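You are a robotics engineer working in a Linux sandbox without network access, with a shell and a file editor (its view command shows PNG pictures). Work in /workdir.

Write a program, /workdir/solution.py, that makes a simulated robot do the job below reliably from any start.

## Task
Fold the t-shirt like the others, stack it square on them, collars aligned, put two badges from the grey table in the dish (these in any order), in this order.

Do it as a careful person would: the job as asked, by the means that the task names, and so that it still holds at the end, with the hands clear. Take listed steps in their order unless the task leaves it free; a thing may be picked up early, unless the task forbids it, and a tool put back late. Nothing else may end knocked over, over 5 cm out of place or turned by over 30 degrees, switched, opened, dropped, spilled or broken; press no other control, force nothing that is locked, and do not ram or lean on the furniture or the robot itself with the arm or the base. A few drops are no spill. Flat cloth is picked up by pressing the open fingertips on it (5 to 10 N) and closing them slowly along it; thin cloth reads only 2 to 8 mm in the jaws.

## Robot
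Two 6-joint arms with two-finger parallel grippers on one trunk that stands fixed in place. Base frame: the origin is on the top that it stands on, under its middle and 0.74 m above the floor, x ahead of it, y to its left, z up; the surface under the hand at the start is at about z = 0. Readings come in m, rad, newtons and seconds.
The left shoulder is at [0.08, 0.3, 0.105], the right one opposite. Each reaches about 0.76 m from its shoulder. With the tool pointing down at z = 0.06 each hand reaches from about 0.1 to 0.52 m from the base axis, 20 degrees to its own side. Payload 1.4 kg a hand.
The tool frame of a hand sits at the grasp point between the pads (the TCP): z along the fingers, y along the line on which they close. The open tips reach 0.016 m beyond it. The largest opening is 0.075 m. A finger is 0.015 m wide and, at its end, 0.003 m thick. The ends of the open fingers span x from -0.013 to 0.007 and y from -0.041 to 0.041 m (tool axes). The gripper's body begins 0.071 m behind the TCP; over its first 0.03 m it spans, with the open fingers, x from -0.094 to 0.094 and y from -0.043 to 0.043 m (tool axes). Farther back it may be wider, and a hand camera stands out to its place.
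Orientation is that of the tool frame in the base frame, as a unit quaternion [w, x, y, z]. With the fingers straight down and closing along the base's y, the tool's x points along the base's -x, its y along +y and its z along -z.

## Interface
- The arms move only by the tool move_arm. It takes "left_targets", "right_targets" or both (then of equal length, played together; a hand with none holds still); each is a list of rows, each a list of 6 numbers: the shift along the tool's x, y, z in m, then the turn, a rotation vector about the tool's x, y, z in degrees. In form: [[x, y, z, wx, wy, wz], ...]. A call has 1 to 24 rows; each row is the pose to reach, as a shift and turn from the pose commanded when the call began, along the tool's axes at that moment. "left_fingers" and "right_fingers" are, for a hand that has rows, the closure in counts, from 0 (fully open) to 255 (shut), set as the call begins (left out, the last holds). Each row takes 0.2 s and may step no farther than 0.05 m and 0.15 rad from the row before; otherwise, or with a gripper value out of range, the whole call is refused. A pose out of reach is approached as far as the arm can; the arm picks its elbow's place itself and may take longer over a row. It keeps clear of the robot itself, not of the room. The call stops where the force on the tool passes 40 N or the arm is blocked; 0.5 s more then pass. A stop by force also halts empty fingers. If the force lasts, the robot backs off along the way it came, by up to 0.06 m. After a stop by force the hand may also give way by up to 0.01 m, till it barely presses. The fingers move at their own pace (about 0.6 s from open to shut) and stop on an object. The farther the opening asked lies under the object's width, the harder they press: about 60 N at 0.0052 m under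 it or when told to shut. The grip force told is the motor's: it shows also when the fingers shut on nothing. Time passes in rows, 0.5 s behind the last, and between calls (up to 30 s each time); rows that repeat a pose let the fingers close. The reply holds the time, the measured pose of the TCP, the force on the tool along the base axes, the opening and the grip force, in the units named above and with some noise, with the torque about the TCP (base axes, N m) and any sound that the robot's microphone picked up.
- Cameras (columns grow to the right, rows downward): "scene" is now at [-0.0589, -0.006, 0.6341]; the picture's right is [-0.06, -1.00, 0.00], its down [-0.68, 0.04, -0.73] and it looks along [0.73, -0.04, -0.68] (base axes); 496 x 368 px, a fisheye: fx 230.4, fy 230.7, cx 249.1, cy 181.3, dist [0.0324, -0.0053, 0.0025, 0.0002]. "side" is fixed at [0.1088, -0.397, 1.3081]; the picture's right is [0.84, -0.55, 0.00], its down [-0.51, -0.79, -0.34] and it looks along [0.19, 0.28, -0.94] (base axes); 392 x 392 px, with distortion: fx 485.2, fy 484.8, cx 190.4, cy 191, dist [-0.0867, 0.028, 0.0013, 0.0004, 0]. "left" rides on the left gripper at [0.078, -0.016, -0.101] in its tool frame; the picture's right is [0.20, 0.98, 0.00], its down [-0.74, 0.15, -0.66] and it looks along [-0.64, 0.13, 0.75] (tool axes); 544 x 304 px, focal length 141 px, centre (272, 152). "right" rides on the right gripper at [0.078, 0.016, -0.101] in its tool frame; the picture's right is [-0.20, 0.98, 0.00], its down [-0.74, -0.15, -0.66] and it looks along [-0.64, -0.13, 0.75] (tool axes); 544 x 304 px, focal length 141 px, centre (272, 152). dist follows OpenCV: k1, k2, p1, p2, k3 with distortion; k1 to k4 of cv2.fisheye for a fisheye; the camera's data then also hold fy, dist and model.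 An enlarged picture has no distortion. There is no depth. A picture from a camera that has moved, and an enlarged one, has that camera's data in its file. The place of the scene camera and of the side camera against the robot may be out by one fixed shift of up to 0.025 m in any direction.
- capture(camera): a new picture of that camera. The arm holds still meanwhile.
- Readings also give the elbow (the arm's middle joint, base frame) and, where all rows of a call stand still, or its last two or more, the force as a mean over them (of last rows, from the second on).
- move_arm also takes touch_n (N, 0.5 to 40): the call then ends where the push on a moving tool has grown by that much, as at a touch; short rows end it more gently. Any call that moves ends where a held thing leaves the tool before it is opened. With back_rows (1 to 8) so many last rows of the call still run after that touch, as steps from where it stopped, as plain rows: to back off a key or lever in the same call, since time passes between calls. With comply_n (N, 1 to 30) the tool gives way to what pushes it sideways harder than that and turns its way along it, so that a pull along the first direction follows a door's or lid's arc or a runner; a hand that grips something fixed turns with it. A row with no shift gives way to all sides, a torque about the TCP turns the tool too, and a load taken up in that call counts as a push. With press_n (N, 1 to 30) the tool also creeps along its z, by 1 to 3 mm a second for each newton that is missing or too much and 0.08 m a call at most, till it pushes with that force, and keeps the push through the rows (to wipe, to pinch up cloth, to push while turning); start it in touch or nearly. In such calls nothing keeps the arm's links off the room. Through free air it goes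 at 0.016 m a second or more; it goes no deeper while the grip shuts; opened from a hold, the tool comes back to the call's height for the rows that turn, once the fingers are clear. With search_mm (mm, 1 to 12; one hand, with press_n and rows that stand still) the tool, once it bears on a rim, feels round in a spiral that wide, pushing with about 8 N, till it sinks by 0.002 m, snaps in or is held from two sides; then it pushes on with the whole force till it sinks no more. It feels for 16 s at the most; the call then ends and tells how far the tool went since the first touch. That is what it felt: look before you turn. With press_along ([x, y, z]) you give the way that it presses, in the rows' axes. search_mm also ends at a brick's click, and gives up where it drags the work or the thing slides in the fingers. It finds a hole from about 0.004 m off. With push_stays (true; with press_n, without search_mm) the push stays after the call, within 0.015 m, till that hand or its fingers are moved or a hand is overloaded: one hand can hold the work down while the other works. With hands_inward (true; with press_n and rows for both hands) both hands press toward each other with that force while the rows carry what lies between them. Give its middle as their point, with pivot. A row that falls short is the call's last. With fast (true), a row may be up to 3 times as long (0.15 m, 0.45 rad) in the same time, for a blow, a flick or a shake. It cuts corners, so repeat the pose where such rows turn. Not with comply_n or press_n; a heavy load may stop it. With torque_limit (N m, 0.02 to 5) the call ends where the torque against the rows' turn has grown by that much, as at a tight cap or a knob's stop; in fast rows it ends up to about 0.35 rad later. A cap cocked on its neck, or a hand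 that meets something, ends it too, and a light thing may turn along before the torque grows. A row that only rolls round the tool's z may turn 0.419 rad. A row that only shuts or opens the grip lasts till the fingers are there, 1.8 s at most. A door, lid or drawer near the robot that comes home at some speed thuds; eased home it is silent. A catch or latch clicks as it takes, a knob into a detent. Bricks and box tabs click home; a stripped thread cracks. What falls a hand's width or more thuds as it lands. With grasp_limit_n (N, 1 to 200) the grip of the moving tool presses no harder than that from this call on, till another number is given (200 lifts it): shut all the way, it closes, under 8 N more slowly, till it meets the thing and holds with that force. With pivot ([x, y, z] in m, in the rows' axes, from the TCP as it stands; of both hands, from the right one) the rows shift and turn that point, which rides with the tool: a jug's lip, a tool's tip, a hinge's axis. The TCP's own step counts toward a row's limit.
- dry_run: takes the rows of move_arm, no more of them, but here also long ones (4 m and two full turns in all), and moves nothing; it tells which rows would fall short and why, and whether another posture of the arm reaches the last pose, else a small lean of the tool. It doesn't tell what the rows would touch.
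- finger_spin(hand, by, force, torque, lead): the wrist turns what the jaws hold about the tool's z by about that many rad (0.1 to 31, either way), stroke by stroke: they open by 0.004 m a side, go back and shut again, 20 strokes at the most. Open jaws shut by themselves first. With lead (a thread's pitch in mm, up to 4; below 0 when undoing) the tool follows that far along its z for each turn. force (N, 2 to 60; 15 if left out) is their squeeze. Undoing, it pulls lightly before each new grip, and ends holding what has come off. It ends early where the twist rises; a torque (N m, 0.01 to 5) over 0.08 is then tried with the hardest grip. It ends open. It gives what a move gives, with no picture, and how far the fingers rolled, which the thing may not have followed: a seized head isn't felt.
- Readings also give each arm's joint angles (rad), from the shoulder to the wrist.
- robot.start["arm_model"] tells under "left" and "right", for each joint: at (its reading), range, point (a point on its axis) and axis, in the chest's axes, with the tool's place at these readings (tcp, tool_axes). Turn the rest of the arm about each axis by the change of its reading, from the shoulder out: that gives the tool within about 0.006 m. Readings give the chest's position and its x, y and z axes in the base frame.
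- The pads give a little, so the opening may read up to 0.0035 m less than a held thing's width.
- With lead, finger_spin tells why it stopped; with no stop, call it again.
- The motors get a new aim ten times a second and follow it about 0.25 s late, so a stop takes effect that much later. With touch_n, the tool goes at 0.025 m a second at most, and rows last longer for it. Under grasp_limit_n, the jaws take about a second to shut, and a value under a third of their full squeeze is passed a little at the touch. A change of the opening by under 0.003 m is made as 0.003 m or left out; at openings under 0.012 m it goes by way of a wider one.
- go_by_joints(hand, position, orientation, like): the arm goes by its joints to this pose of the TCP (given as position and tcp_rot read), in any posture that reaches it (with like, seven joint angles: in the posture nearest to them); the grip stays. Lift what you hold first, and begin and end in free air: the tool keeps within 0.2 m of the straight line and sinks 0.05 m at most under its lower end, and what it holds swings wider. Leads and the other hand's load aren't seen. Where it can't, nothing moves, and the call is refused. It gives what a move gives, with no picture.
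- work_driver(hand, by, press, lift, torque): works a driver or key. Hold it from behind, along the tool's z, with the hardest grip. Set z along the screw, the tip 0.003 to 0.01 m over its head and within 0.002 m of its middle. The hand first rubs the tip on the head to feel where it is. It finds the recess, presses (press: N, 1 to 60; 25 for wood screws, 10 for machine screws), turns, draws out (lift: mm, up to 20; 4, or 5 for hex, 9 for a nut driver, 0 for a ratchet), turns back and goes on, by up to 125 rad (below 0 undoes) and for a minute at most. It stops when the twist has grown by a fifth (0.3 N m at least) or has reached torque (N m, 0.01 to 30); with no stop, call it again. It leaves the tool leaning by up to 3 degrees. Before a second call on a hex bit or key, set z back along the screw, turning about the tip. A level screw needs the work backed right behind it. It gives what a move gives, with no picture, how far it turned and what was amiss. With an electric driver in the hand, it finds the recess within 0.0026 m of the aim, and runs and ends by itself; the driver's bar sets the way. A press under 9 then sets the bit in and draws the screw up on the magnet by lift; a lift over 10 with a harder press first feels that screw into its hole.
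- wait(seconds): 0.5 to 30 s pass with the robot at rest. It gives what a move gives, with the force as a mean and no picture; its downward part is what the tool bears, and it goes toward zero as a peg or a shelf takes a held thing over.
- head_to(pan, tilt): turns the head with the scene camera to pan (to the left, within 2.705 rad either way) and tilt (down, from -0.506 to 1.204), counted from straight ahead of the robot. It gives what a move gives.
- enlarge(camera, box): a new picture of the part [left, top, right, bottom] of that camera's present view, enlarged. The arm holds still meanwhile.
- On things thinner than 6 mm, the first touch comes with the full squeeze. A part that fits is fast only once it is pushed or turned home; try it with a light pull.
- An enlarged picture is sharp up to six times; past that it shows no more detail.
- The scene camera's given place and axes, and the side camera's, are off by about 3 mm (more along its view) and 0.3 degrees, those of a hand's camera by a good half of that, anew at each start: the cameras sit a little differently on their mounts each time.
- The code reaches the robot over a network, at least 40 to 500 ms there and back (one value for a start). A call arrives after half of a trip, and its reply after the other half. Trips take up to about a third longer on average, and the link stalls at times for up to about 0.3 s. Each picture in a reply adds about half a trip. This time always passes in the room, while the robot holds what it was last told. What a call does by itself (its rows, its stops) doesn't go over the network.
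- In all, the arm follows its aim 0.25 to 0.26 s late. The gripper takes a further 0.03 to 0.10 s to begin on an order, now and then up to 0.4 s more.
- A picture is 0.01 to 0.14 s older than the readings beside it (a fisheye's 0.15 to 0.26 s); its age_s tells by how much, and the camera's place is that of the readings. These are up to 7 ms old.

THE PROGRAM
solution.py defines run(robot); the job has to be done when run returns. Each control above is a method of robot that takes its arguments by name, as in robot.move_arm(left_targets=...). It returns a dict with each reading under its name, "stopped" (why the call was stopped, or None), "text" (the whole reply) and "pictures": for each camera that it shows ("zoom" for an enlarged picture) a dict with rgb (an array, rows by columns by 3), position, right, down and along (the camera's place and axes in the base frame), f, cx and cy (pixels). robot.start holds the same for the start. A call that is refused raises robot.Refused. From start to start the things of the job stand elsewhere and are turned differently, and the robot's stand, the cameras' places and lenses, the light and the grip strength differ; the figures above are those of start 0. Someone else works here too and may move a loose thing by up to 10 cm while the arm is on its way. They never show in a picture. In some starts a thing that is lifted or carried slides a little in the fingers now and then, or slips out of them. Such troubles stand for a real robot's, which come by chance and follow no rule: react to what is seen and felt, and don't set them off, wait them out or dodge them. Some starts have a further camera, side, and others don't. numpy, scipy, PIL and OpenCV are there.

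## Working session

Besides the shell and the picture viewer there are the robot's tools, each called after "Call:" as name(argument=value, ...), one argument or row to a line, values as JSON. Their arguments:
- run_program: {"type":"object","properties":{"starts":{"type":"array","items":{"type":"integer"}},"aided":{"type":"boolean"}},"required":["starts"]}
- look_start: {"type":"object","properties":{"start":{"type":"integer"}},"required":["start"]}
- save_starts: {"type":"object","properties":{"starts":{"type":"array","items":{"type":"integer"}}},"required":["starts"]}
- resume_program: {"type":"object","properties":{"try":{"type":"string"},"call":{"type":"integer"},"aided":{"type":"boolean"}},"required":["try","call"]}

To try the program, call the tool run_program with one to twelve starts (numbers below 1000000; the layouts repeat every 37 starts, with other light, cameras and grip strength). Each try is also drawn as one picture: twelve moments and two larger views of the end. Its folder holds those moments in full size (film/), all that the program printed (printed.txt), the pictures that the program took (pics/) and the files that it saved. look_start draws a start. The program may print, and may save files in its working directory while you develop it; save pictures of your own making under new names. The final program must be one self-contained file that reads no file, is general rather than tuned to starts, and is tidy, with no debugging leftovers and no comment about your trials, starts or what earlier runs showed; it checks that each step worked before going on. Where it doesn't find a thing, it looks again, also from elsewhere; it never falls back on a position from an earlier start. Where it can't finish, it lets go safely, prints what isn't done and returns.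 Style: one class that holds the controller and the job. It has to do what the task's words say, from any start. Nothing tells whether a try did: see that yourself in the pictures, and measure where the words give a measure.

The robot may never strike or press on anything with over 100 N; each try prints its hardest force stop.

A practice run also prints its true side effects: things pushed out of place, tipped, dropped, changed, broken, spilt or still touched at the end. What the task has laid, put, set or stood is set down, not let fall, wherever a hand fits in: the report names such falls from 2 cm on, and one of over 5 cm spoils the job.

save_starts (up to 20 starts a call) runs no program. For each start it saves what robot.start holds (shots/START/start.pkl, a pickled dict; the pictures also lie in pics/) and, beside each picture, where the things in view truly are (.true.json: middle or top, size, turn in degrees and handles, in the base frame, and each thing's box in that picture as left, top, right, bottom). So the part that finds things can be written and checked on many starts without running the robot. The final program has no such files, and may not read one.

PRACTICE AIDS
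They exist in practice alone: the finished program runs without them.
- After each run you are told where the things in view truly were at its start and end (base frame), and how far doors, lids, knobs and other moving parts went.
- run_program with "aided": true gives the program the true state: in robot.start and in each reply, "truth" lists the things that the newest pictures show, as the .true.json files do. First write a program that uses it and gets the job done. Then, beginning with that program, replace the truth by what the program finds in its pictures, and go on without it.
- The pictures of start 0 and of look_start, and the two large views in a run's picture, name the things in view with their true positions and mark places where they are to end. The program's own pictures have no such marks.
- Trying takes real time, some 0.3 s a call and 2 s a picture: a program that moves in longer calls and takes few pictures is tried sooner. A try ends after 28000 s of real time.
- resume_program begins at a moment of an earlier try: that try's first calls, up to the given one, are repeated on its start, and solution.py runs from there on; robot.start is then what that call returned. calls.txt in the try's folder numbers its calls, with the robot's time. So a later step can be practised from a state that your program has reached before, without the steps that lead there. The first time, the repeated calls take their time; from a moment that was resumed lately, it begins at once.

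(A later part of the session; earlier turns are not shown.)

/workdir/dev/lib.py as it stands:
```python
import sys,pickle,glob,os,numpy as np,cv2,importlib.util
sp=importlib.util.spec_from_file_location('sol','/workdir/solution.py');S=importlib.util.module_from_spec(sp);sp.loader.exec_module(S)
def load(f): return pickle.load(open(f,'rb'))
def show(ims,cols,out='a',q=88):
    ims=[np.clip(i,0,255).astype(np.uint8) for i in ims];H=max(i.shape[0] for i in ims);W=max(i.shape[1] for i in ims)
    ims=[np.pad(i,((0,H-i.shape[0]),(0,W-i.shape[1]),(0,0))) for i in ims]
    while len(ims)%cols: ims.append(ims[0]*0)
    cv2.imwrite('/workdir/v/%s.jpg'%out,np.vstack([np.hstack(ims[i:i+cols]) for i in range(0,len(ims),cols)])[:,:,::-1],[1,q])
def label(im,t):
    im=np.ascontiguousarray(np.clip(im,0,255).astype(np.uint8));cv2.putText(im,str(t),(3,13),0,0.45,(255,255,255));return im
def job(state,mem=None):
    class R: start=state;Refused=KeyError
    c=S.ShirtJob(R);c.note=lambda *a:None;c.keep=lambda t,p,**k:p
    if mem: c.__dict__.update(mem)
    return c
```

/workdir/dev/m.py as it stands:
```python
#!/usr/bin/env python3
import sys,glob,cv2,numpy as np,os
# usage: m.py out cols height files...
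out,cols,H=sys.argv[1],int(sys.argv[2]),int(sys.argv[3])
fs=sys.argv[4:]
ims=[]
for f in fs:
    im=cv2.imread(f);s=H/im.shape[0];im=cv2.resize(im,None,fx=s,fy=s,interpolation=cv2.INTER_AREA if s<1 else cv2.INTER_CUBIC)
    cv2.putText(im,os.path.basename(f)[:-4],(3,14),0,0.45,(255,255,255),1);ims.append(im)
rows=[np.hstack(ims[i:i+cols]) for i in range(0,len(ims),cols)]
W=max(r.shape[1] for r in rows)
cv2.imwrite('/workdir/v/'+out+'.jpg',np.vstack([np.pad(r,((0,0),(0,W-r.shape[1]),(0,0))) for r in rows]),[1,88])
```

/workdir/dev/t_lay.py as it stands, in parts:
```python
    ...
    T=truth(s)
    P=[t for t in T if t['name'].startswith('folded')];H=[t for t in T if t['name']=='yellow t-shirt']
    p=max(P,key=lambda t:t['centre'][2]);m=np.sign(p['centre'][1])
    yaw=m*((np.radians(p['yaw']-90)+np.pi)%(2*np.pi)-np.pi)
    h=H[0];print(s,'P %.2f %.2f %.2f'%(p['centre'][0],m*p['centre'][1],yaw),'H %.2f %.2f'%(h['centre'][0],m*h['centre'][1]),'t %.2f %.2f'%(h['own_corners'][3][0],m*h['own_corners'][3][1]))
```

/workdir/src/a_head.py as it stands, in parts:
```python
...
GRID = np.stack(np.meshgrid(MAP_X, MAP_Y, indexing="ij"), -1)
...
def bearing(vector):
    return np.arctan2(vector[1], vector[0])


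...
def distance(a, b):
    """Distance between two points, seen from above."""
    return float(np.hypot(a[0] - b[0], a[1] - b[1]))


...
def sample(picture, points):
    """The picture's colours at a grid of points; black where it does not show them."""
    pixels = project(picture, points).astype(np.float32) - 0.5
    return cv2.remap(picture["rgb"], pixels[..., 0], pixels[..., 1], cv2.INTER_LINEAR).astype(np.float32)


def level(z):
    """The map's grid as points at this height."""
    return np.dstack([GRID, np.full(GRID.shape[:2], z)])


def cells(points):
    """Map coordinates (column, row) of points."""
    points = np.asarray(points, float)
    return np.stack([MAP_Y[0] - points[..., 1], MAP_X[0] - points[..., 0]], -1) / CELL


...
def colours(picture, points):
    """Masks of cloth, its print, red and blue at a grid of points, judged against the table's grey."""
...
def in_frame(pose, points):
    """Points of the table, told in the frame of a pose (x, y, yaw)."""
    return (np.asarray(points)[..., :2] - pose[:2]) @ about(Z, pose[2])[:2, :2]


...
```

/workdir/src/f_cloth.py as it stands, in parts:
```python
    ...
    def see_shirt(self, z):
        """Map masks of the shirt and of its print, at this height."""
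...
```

```bash
cd /workdir/dev; cat > seq.py <<'E'
#!/usr/bin/env python3
# seq.py out tag dirs... : top views of kept pictures, a row per try
from lib import *
out,tag=sys.argv[1:3];N=int(os.environ.get('N',8));Z=float(os.environ.get('Z',0.7));ims=[];F=int(os.environ.get('F',0))
for d in sys.argv[3:]:
    row=[]
    for f in sorted(glob.glob('/workdir/'+d+'/k*_%s.pkl'%tag),key=lambda f:int(os.path.basename(f)[1:].split('_')[0]))[F:][:N]:
        pic,st,mem,_=load(f);im=S.sample(pic,S.level(0.004)).astype(np.uint8)
        T=[t for t in st.get('truth',[]) if t['name']=='yellow t-shirt']
        im=np.ascontiguousarray(im[30:320,255:615]);im=cv2.resize(np.clip(im*(150/max(np.median(im),40)),0,255).astype(np.uint8),None,fx=Z,fy=Z,interpolation=cv2.INTER_AREA)
        if T:
            for k,p in enumerate(T[0]['own_corners']+[T[0]['neck']]):
                q=((S.cells(np.array(p)*[1,mem['mirror'],1])-[255,30])*Z).astype(int);cv2.putText(im,'0123n'[k],(q[0]-4,q[1]+4),0,0.4,(255,0,0),1)
        row.append(label(im,d.split('start')[-1]+' '+os.path.basename(f)[:3]))
    if row: ims+=row+[row[0]*0]*(N-len(row))
show(ims,N,out)
E
N=7 python3 seq.py a shirt runs/040_start{22,30,20,2,9,34}; N=7 python3 seq.py b shirt runs/040_start{21,25,23,7}; cut -c1-170 ../runs/040_start30/log.txt | grep -v "things\|took\|put\|pile" | sed 's/\[\[.*//' 
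```

```text
[    0|    0|  0] variant 0
[   11|   15| 12] survey [0.009, -0.01, -0.016] 0.546 0.832 -0.362 [0.355, 0.611, -0.511] 0.975
[   94|  129| 71] fit [0.283, -0.064, 1.997] 0.155 0.213 0.031 0.001 
[  105|  180| 75] pinch r p[0.282, 0.14, 0.026] f[-4.0, -6.8, 3.9] gap0.0041
[  118|  284| 81] fit [0.248, -0.069, 0.042] 0.31 0.43 0.045 0.0 
[  118|  285| 82] pair [0.453, 0.087, 2.605] [0.307, -0.216, 0.077] False True
[  131|  373| 87] pinch l p[0.455, 0.086, 0.021] f[1.5, -1.5, 4.8] gap0.0041 r p[0.308, -0.211, 0.017] f[2.6, -0.5, 4.5] gap0.0041
[  136|  442| 89] sag 0.331 0.028 0.324 
[  141|  499| 91] laid l p[0.235, 0.211, 0.042] f[2.1, 0.7, 1.6] gap0.0037 r p[0.167, -0.112, 0.04] f[1.8, 0.8, 0.3] gap0.0033
[  152|  558| 96] fit [0.432, -0.095, 2.677] 0.477 0.63 0.092 0.001 
[  152|  559| 97] pair [0.26, 0.214, 2.734] [0.479, 0.034, 1.693] False True
[  160|  591|102] pinch l p[0.26, 0.213, 0.019] f[-0.6, 0.8, 5.0] gap0.0052 r p[0.483, 0.037, 0.021] f[-0.2, 0.1, 7.3] gap0.0022
[  165|  640|104] sag 0.284 0.04 0.283 
[  171|  690|106] laid l p[0.23, 0.193, 0.04] f[1.4, -1.4, 0.4] gap0.0044 r p[0.161, -0.089, 0.044] f[2.2, 2.2, 1.2] gap0.0022
[  181|  743|111] fit [0.292, -0.14, 1.38] 0.503 0.861 0.123 0.0 
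[  181|  743|111] pair [0.197, 0.215, 2.951] [0.511, 0.154, 2.951] False False
[  181|  743|111] pair [0.421, -0.139, 2.951] [0.49, 0.097, 1.38] False False
[  181|  743|111] pair [0.172, -0.076, 1.38] [0.196, 0.154, 1.38] False False
[  181|  744|112] pair [0.49, 0.097, 1.38] [0.421, -0.139, 2.951] False True
[  193|  812|117] pinch l p[0.49, 0.097, 0.021] f[0.5, -0.3, 5.0] gap0.0033 r p[0.418, -0.139, 0.019] f[-3.5, -2.3, 3.6] gap0.0037
[  197|  848|119] sag 0.247 0.0 0.235 
[  203|  892|121] laid l p[0.209, 0.175, 0.039] f[2.5, -1.5, 1.1] gap0.0033 r p[0.162, -0.064, 0.041] f[2.5, 3.2, -0.5] gap0.0037
[  213|  947|126] fit [0.264, -0.099, 1.439] 0.329 0.698 0.101 0.002 
[  213|  947|126] pair [0.252, 0.213, 3.778] [0.524, 0.179, 1.5] False False
[  213|  949|127] pair [0.524, 0.179, 1.5] [0.165, -0.069, -0.555] False True
[  225| 1022|132] pinch l p[0.522, 0.18, 0.02] f[0.6, 0.4, 5.1] gap0.0041 r p[0.165, -0.07, 0.021] f[0.1, 0.6, 7.3] gap0.0041
[  229| 1062|134] sag 0.436 0.016 0.425 
[  235| 1109|136] laid l p[0.252, 0.266, 0.041] f[1.3, -1.5, 1.0] gap0.0041 r p[0.21, -0.169, 0.042] f[1.6, 2.3, 0.3] gap0.0037
[  240| 1132|141] fit [0.075, -0.082, 0.591] 0.484 0.544 0.08 0.0 
[  248| 1155|145] pinch r p[0.22, -0.174, 0.016] f[2.7, 3.5, 9.4] gap0.0059
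[  262| 1248|151] fit [0.083, 0.136, -0.478] 0.265 0.346 0.052 0.0 
[  262| 1249|152] pair [0.387, 0.189, 2.419] [0.251, -0.211, -0.965] False True
[  270| 1278|157] pinch l p[0.387, 0.188, 0.017] f[-3.0, 0.6, 5.9] gap0.0033 r p[0.253, -0.214, 0.019] f[2.0, -0.2, 6.9] gap0.0056
[  274| 1311|159] sag 0.425 0.01 0.413 
[  280| 1367|161] laid l p[0.251, 0.268, 0.04] f[2.3, -0.7, 1.8] gap0.0033 r p[0.203, -0.155, 0.04] f[3.0, 2.6, 1.0] gap0.0052
[  282| 1389|163] failed the shirt could not be laid flat
```

View /workdir/v/a.jpg

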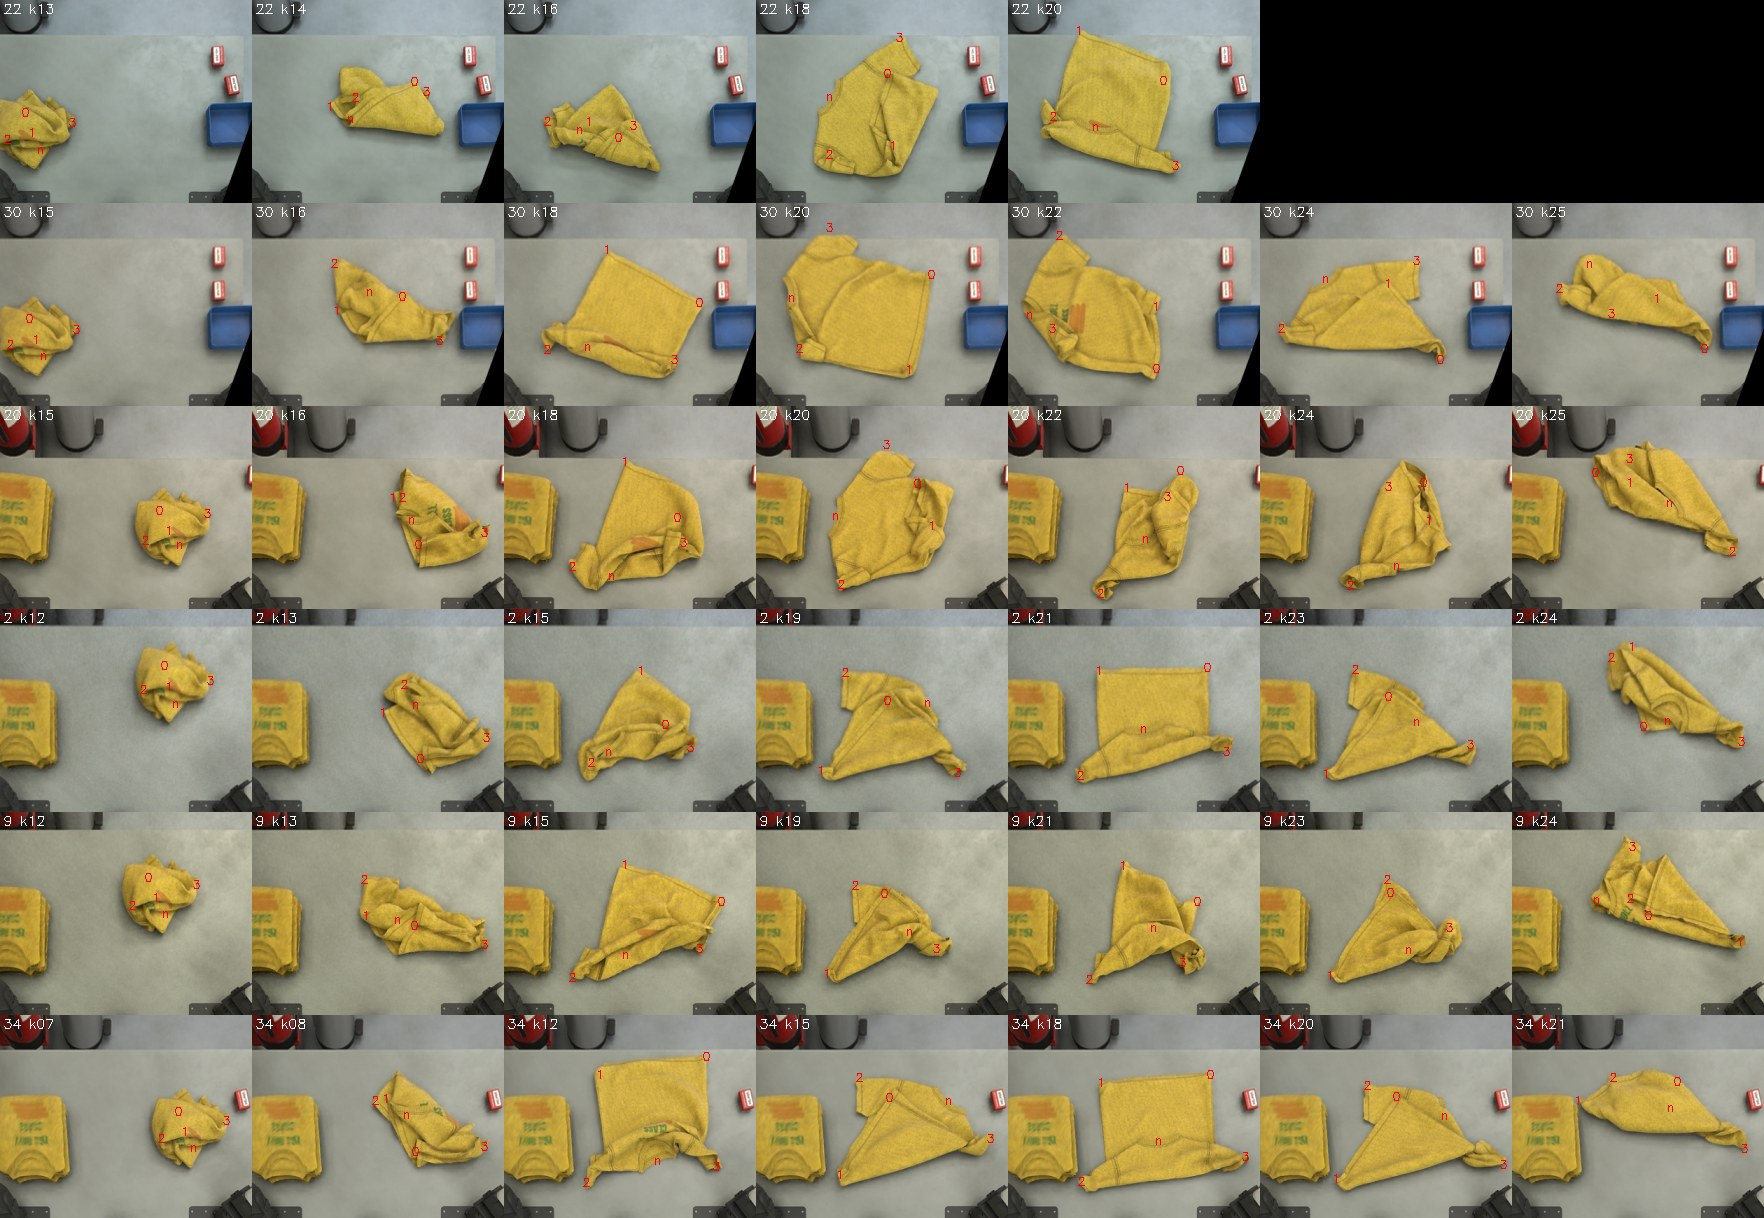

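View /workdir/v/b.jpg

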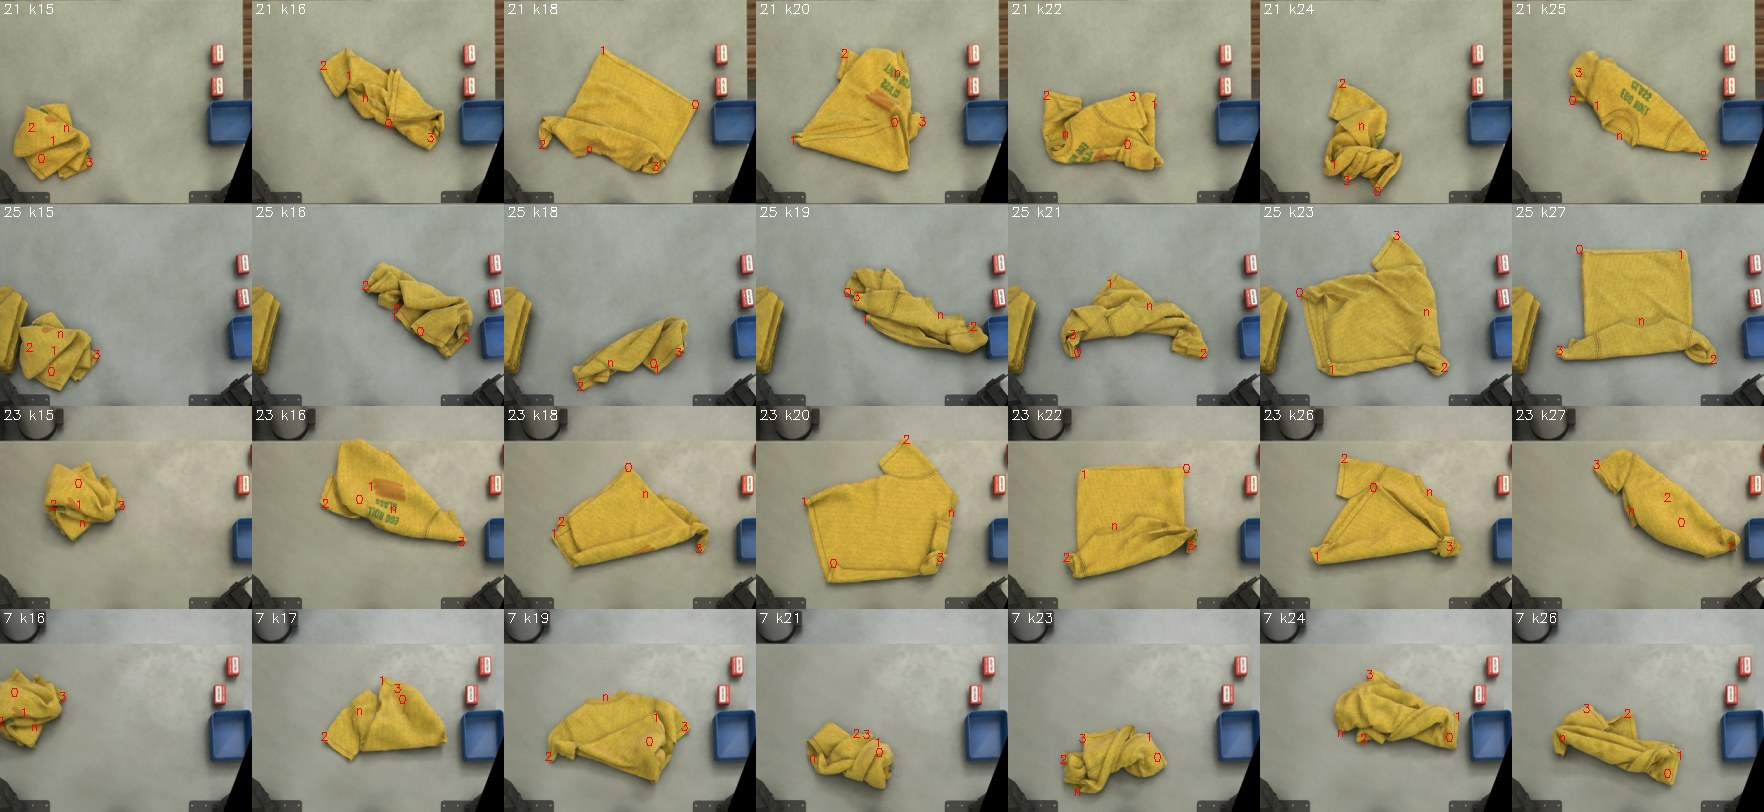

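```bash
cd /workdir; grep -h "sag" runs/040*/log.txt | sed 's/\[\[.*//; s/.*sag//' | paste - - - - - -; grep -h " no" runs/040*/log.txt | cut -c17-220 | head; tail -7 runs/040_start22/log.txt | cut -c1-200; tail -3 runs/040_start13/log.txt | cut -c1-200;  cat runs/040_start0/log.txt | cut -c1-200; grep -h pinch runs/040*/log.txt | grep -c "gap0.0000"; grep -h pinch runs/040*/log.txt | wc -l; python3 dev/m.py c 6 220 runs/040_start{34,2,9}/k*hang.jpg runs/040_start0/k*.jpg
```

```text
 0.293 0.013 0.282 	 0.224 0.118 0.314 	 0.314 0.094 0.354 	 0.354 0.07 0.369 	 0.39 0.055 0.394 	 0.394 0.058 0.399 
 0.411 0.0 0.399 	 0.278 0.037 0.275 	 0.253 0.0 0.241 	 0.248 0.0 0.236 	 0.256 0.0 0.244 	 0.446 0.0 0.434 
 0.358 0.0 0.346 	 0.314 0.0 0.302 	 0.308 0.019 0.299 	 0.175 0.0 0.163 	 0.422 0.0 0.41 	 0.301 0.0 0.289 
 0.183 0.028 0.18 	 0.382 0.004 0.37 	 0.413 0.001 0.401 	 0.269 0.031 0.264 	 0.319 0.049 0.322 	 0.348 0.073 0.365 
 0.365 0.07 0.379 	 0.379 0.064 0.388 	 0.426 0.01 0.415 	 0.297 0.0 0.285 	 0.397 0.028 0.389 	 0.303 0.04 0.302 
 0.374 0.07 0.388 	 0.388 0.064 0.397 	 0.397 0.055 0.399 	 0.443 0.055 0.445 	 0.331 0.028 0.324 	 0.284 0.04 0.283 
 0.247 0.0 0.235 	 0.436 0.016 0.425 	 0.425 0.01 0.413 	 0.302 0.082 0.332 	 0.332 0.07 0.348 	 0.348 0.07 0.363 
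 0.397 0.064 0.405 	 0.405 0.043 0.402 	 0.385 0.094 0.416 	 0.416 0.064 0.424 	 0.429 0.058 0.432 	 0.445 0.0 0.433 
 0.31 0.0 0.298 	 0.205 0.001 0.193 	 0.195 0.01 0.184 	 0.328 0.0 0.316 	 0.171 0.025 0.166 	 0.357 0.013 0.346 
 0.284 0.07 0.305 	 0.305 0.064 0.319 	 0.319 0.058 0.327 	 0.287 0.052 0.294 	 0.316 0.055 0.323 	 0.425 0.031 0.417 
] failed the pile was not seen clearly
] failed the shirt could not be laid flat
] failed the shirt could not be laid flat
] no (0.0, 0.0) posture of the arm reaches the last pose)
] no (0.6, 0.0) posture of the arm reaches the last pose)
] failed the shirt could not be laid flat
] no (0.0, 0.0)  posture of the arm reaches the last pose)
] no (0.6, 0.0)  posture of the arm reaches the last pose)
] no (0.0, 0.6) posture of the arm reaches the last pose)
] no (0.6, 0.6) posture of the arm reaches the last pose)
[  203|  971|117] no (0.6, 0.0) e of the arm reaches the last pose)
right hand would fall short: row 5, 7, 8 (row 5: the arm would meet the other arm; short by 0.013 m and 0.052 rad; another posture of the arm reaches the last pose)
[  203|  972|118] pair [0.441, -0.174, -0.343] [0.14, -0.067, -0.343] False True
[  214| 1007|123] pinch l p[0.439, -0.181, 0.018] f[-5.3, 7.0, 4.3] gap0.0000 r p[0.143, -0.063, 0.022] f[-1.4, -2.2, 1.5] gap0.0000
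[  220| 1047|127] pinch l p[0.442, -0.182, 0.019] f[-5.3, 6.4, -0.3] gap0.0000 r p[0.142, -0.064, 0.022] f[0.2, -0.1, -0.9] gap0.0029
[  226| 1086|131] pinch l p[0.443, -0.183, 0.02] f[0.4, -1.0, 1.2] gap0.0000
[  226| 1086|131] failed the fingers caught no cloth
[   84|  114| 71] fit [0.534, 0.497, -2.62] 0.206 0.22 0.031 0.001 [[0.38, 0.27, 0.0], [0.32, 0.24, 0.0], [0.3, 0.31, 0.0], [0.37, 0.13, 0.0], [0.28, 0.22, 0.0]]
[   98|  199| 75] pinch r p[0.371, 0.154, 0.024] f[2.8, 1.9, 7.1] gap0.0010
[  105|  218| 77] failed the cloth slipped out of the fingers
[    0|    0|  0] variant 2
[   11|   12| 12] survey [-0.004, 0.001, -0.015] 0.596 0.684 -0.51 [0.35, 0.472, 0.387] 0.9
[   20|   19| 17] pile seen [0.339, 0.472, -1.099] 0.225 []
[   20|   19| 17] failed the pile was not seen clearly
6
74
```

View /workdir/v/c.jpg

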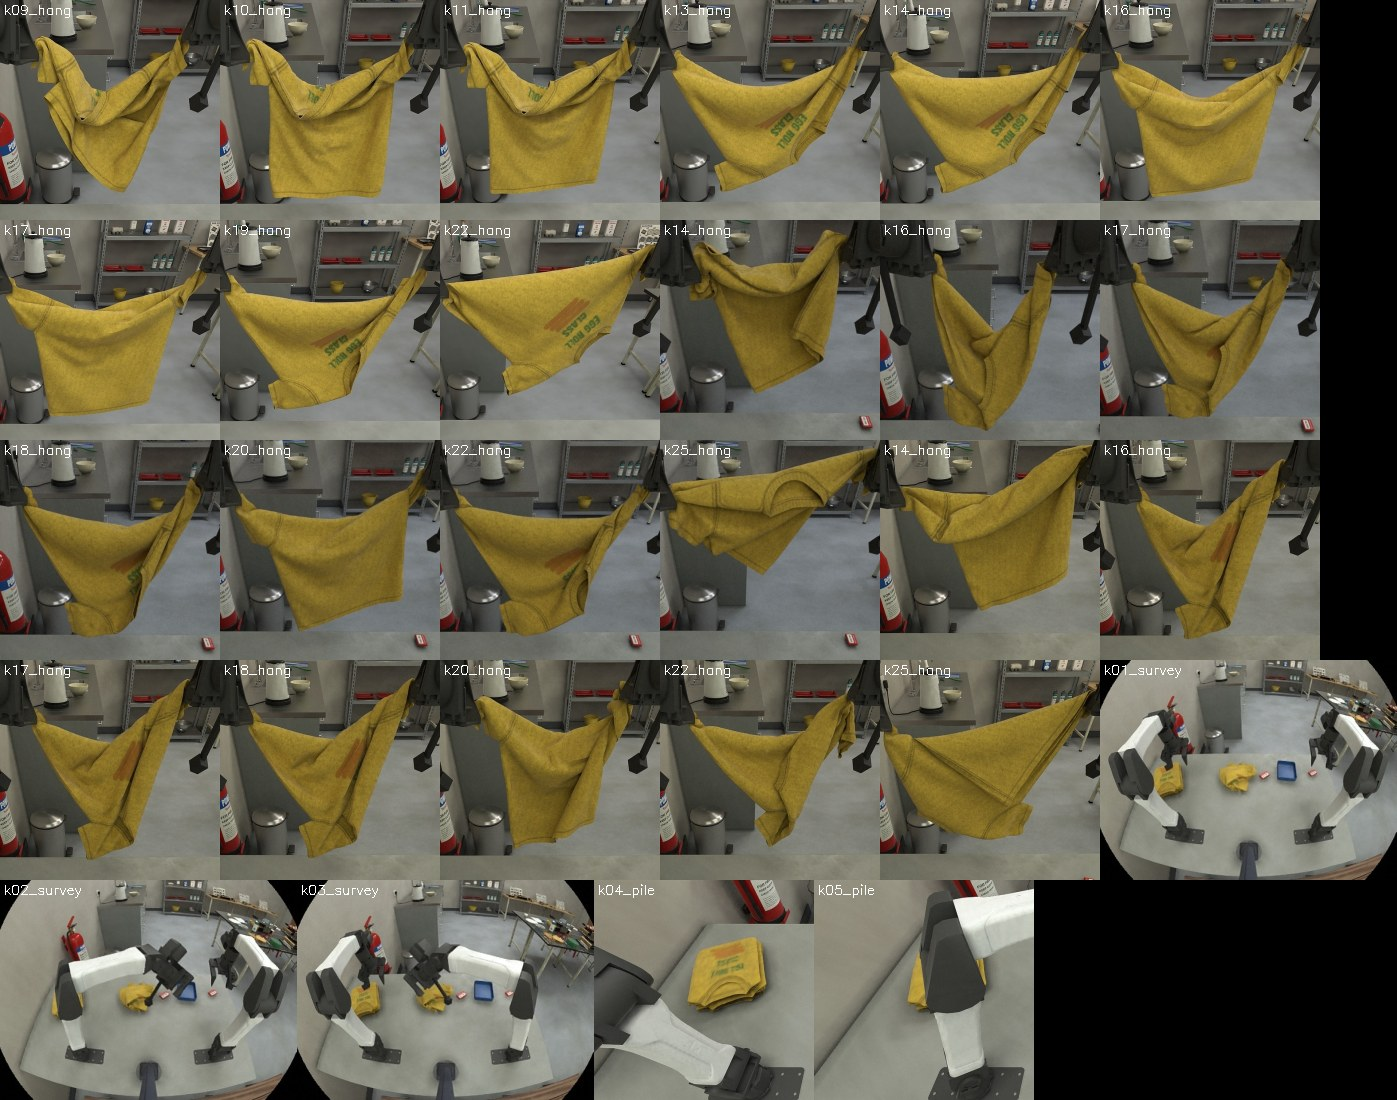

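```bash
cd /workdir/dev; cat > t_p0.py <<'E'
from lib import *
ims=[]
for f in ('k04_pile','k05_pile'):
    pic,st,mem,_=load('/workdir/runs/040_start0/%s.pkl'%f);m=S.colours(pic,S.level(0));im=S.sample(pic,S.level(0));im[m['cloth']]=im[m['cloth']]*0.5+[0,0,120];im[m['print']]=[255,0,0]
    ims.append(im[0:330,20:360])
show(ims,2,'a')
E
python3 t_p0.py; cat > t_hem.py <<'E'
from lib import *
from lib import S
def find_hem(mask):
    best=[]
    hull=cv2.convexHull(np.float32(S.GRID[mask]))
    for tol in (0.008,0.014,0.022):
      corners=cv2.approxPolyDP(hull,tol,True)[:,0].astype(float)
      for a,b in zip(corners,np.roll(corners,-1,0)):
        L=S.distance(a,b)
        if not 0.24<L<0.36: continue
        pose=np.r_[(a+b)/2,S.bearing(b-a)+np.pi/2]
        u,v=S.in_frame(pose,S.GRID).transpose(2,0,1);v=np.abs(v)-L/2
        edge=mask[(u>0.008)&(u<0.025)&(v<-0.02)].mean()
        fill=mask[(u>0.02)&(u<0.14)&(v<-0.025)].mean()
        out=mask[(u>0)&(u<0.12)&(v>0.02)&(v<0.06)].mean()
        best.append((abs(L-0.318)*3+(1-edge)+2*(1-fill)+out,L,edge,fill,out,a,b))
    return min(best,key=lambda b:b[0]) if best else None
for d in sorted(glob.glob('/workdir/runs/040_*')):
    for f in sorted(glob.glob(d+'/k*_shirt.pkl')):
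        pic,st,mem,_=load(f);c=job(st,mem);c.close_up=lambda p:pic
        m,pr=c.see_shirt(0.004);h=find_hem(m)
        T=[t for t in st['truth'] if t['name']=='yellow t-shirt'][0];o=np.array(T['own_corners'])[:2,:2]*[1,c.mirror]
        if h is None:
            if S.distance(*o)>0.25: print(d[-7:],f[-13:-10],'none, true hem %.2f'%S.distance(*o))
            continue
        e=min(max(S.distance(h[5],o[i]),S.distance(h[6],o[1-i])) for i in (0,1))
        if h[0]<0.7 or e<0.06: print(d[-7:],f[-13:-10],np.round(h[:5],2),'err %.3f'%e,'area %.3f'%(m.sum()*4e-6))
E
python3 t_hem.py
```

```text
_start2 k13 [0.44 0.26 0.95 1.   0.21] err 0.212 area 0.050
_start2 k15 [0.49 0.27 0.95 0.96 0.23] err 0.250 area 0.057
_start2 k21 [0.03 0.31 1.   1.   0.  ] err 0.009 area 0.092
start20 k16 [0.26 0.29 0.96 0.93 0.  ] err 0.206 area 0.044
start20 k20 [0.53 0.26 1.   1.   0.34] err 0.323 area 0.093
start20 k22 [0.52 0.31 0.81 0.86 0.03] err 0.313 area 0.055
start20 k24 [0.26 0.25 1.   1.   0.04] err 0.095 area 0.059
start21 k18 [0.04 0.31 1.   1.   0.  ] err 0.004 area 0.087
start21 k20 [0.13 0.29 1.   1.   0.04] err 0.137 area 0.079
start21 k22 [0.09 0.31 1.   0.99 0.07] err 0.220 area 0.058
start21 k24 [0.28 0.25 0.96 0.97 0.  ] err 0.232 area 0.040
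start21 k25 [0.49 0.3  1.   0.97 0.39] err 0.236 area 0.054
start22 k14 [0.53 0.27 1.   0.86 0.12] err 0.163 area 0.039
start22 k16 [0.48 0.27 1.   0.82 0.  ] err 0.146 area 0.042
start22 k18 [0.69 0.24 1.   1.   0.46] err 0.153 area 0.090
start22 k20 [0.28 0.26 1.   1.   0.12] err 0.046 area 0.101
start23 k16 [0.62 0.26 0.99 1.   0.44] err 0.171 area 0.062
start23 k18 [0.08 0.29 1.   1.   0.  ] err 0.011 area 0.068
start23 k20 [0.26 0.31 1.   1.   0.23] err 0.285 area 0.118
start23 k22 [0.05 0.3  1.   1.   0.  ] err 0.013 area 0.088
start25 k16 [0.35 0.31 0.94 0.87 0.  ] err 0.116 area 0.039
start25 k23 [0.65 0.29 0.96 0.96 0.45] err 0.363 area 0.107
start25 k27 [0.07 0.29 1.   1.   0.  ] err 0.009 area 0.099
start30 k18 [0.05 0.3  1.   1.   0.  ] err 0.009 area 0.092
start30 k20 [0.09 0.29 1.   1.   0.  ] err 0.014 area 0.123
start30 k22 [0.44 0.32 0.8  0.99 0.19] err 0.334 area 0.101
start34 k08 [0.21 0.32 0.98 0.91 0.  ] err 0.206 area 0.043
start34 k12 [0.01 0.31 1.   1.   0.  ] err 0.018 area 0.094
start34 k15 [0.59 0.3  0.62 0.93 0.  ] err 0.099 area 0.077
start34 k18 [0.01 0.31 1.   1.   0.  ] err 0.004 area 0.101
_start7 k17 [0.56 0.25 0.94 0.9  0.1 ] err 0.236 area 0.049
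_start9 k15 [0.05 0.3  1.   1.   0.  ] err 0.010 area 0.076
_start9 k21 [0.66 0.35 0.72 0.85 0.  ] err 0.344 area 0.057
_start9 k23 [0.27 0.31 0.98 0.89 0.  ] err 0.035 area 0.053
_start9 k24 [0.4  0.35 1.   0.94 0.19] err 0.161 area 0.060
```

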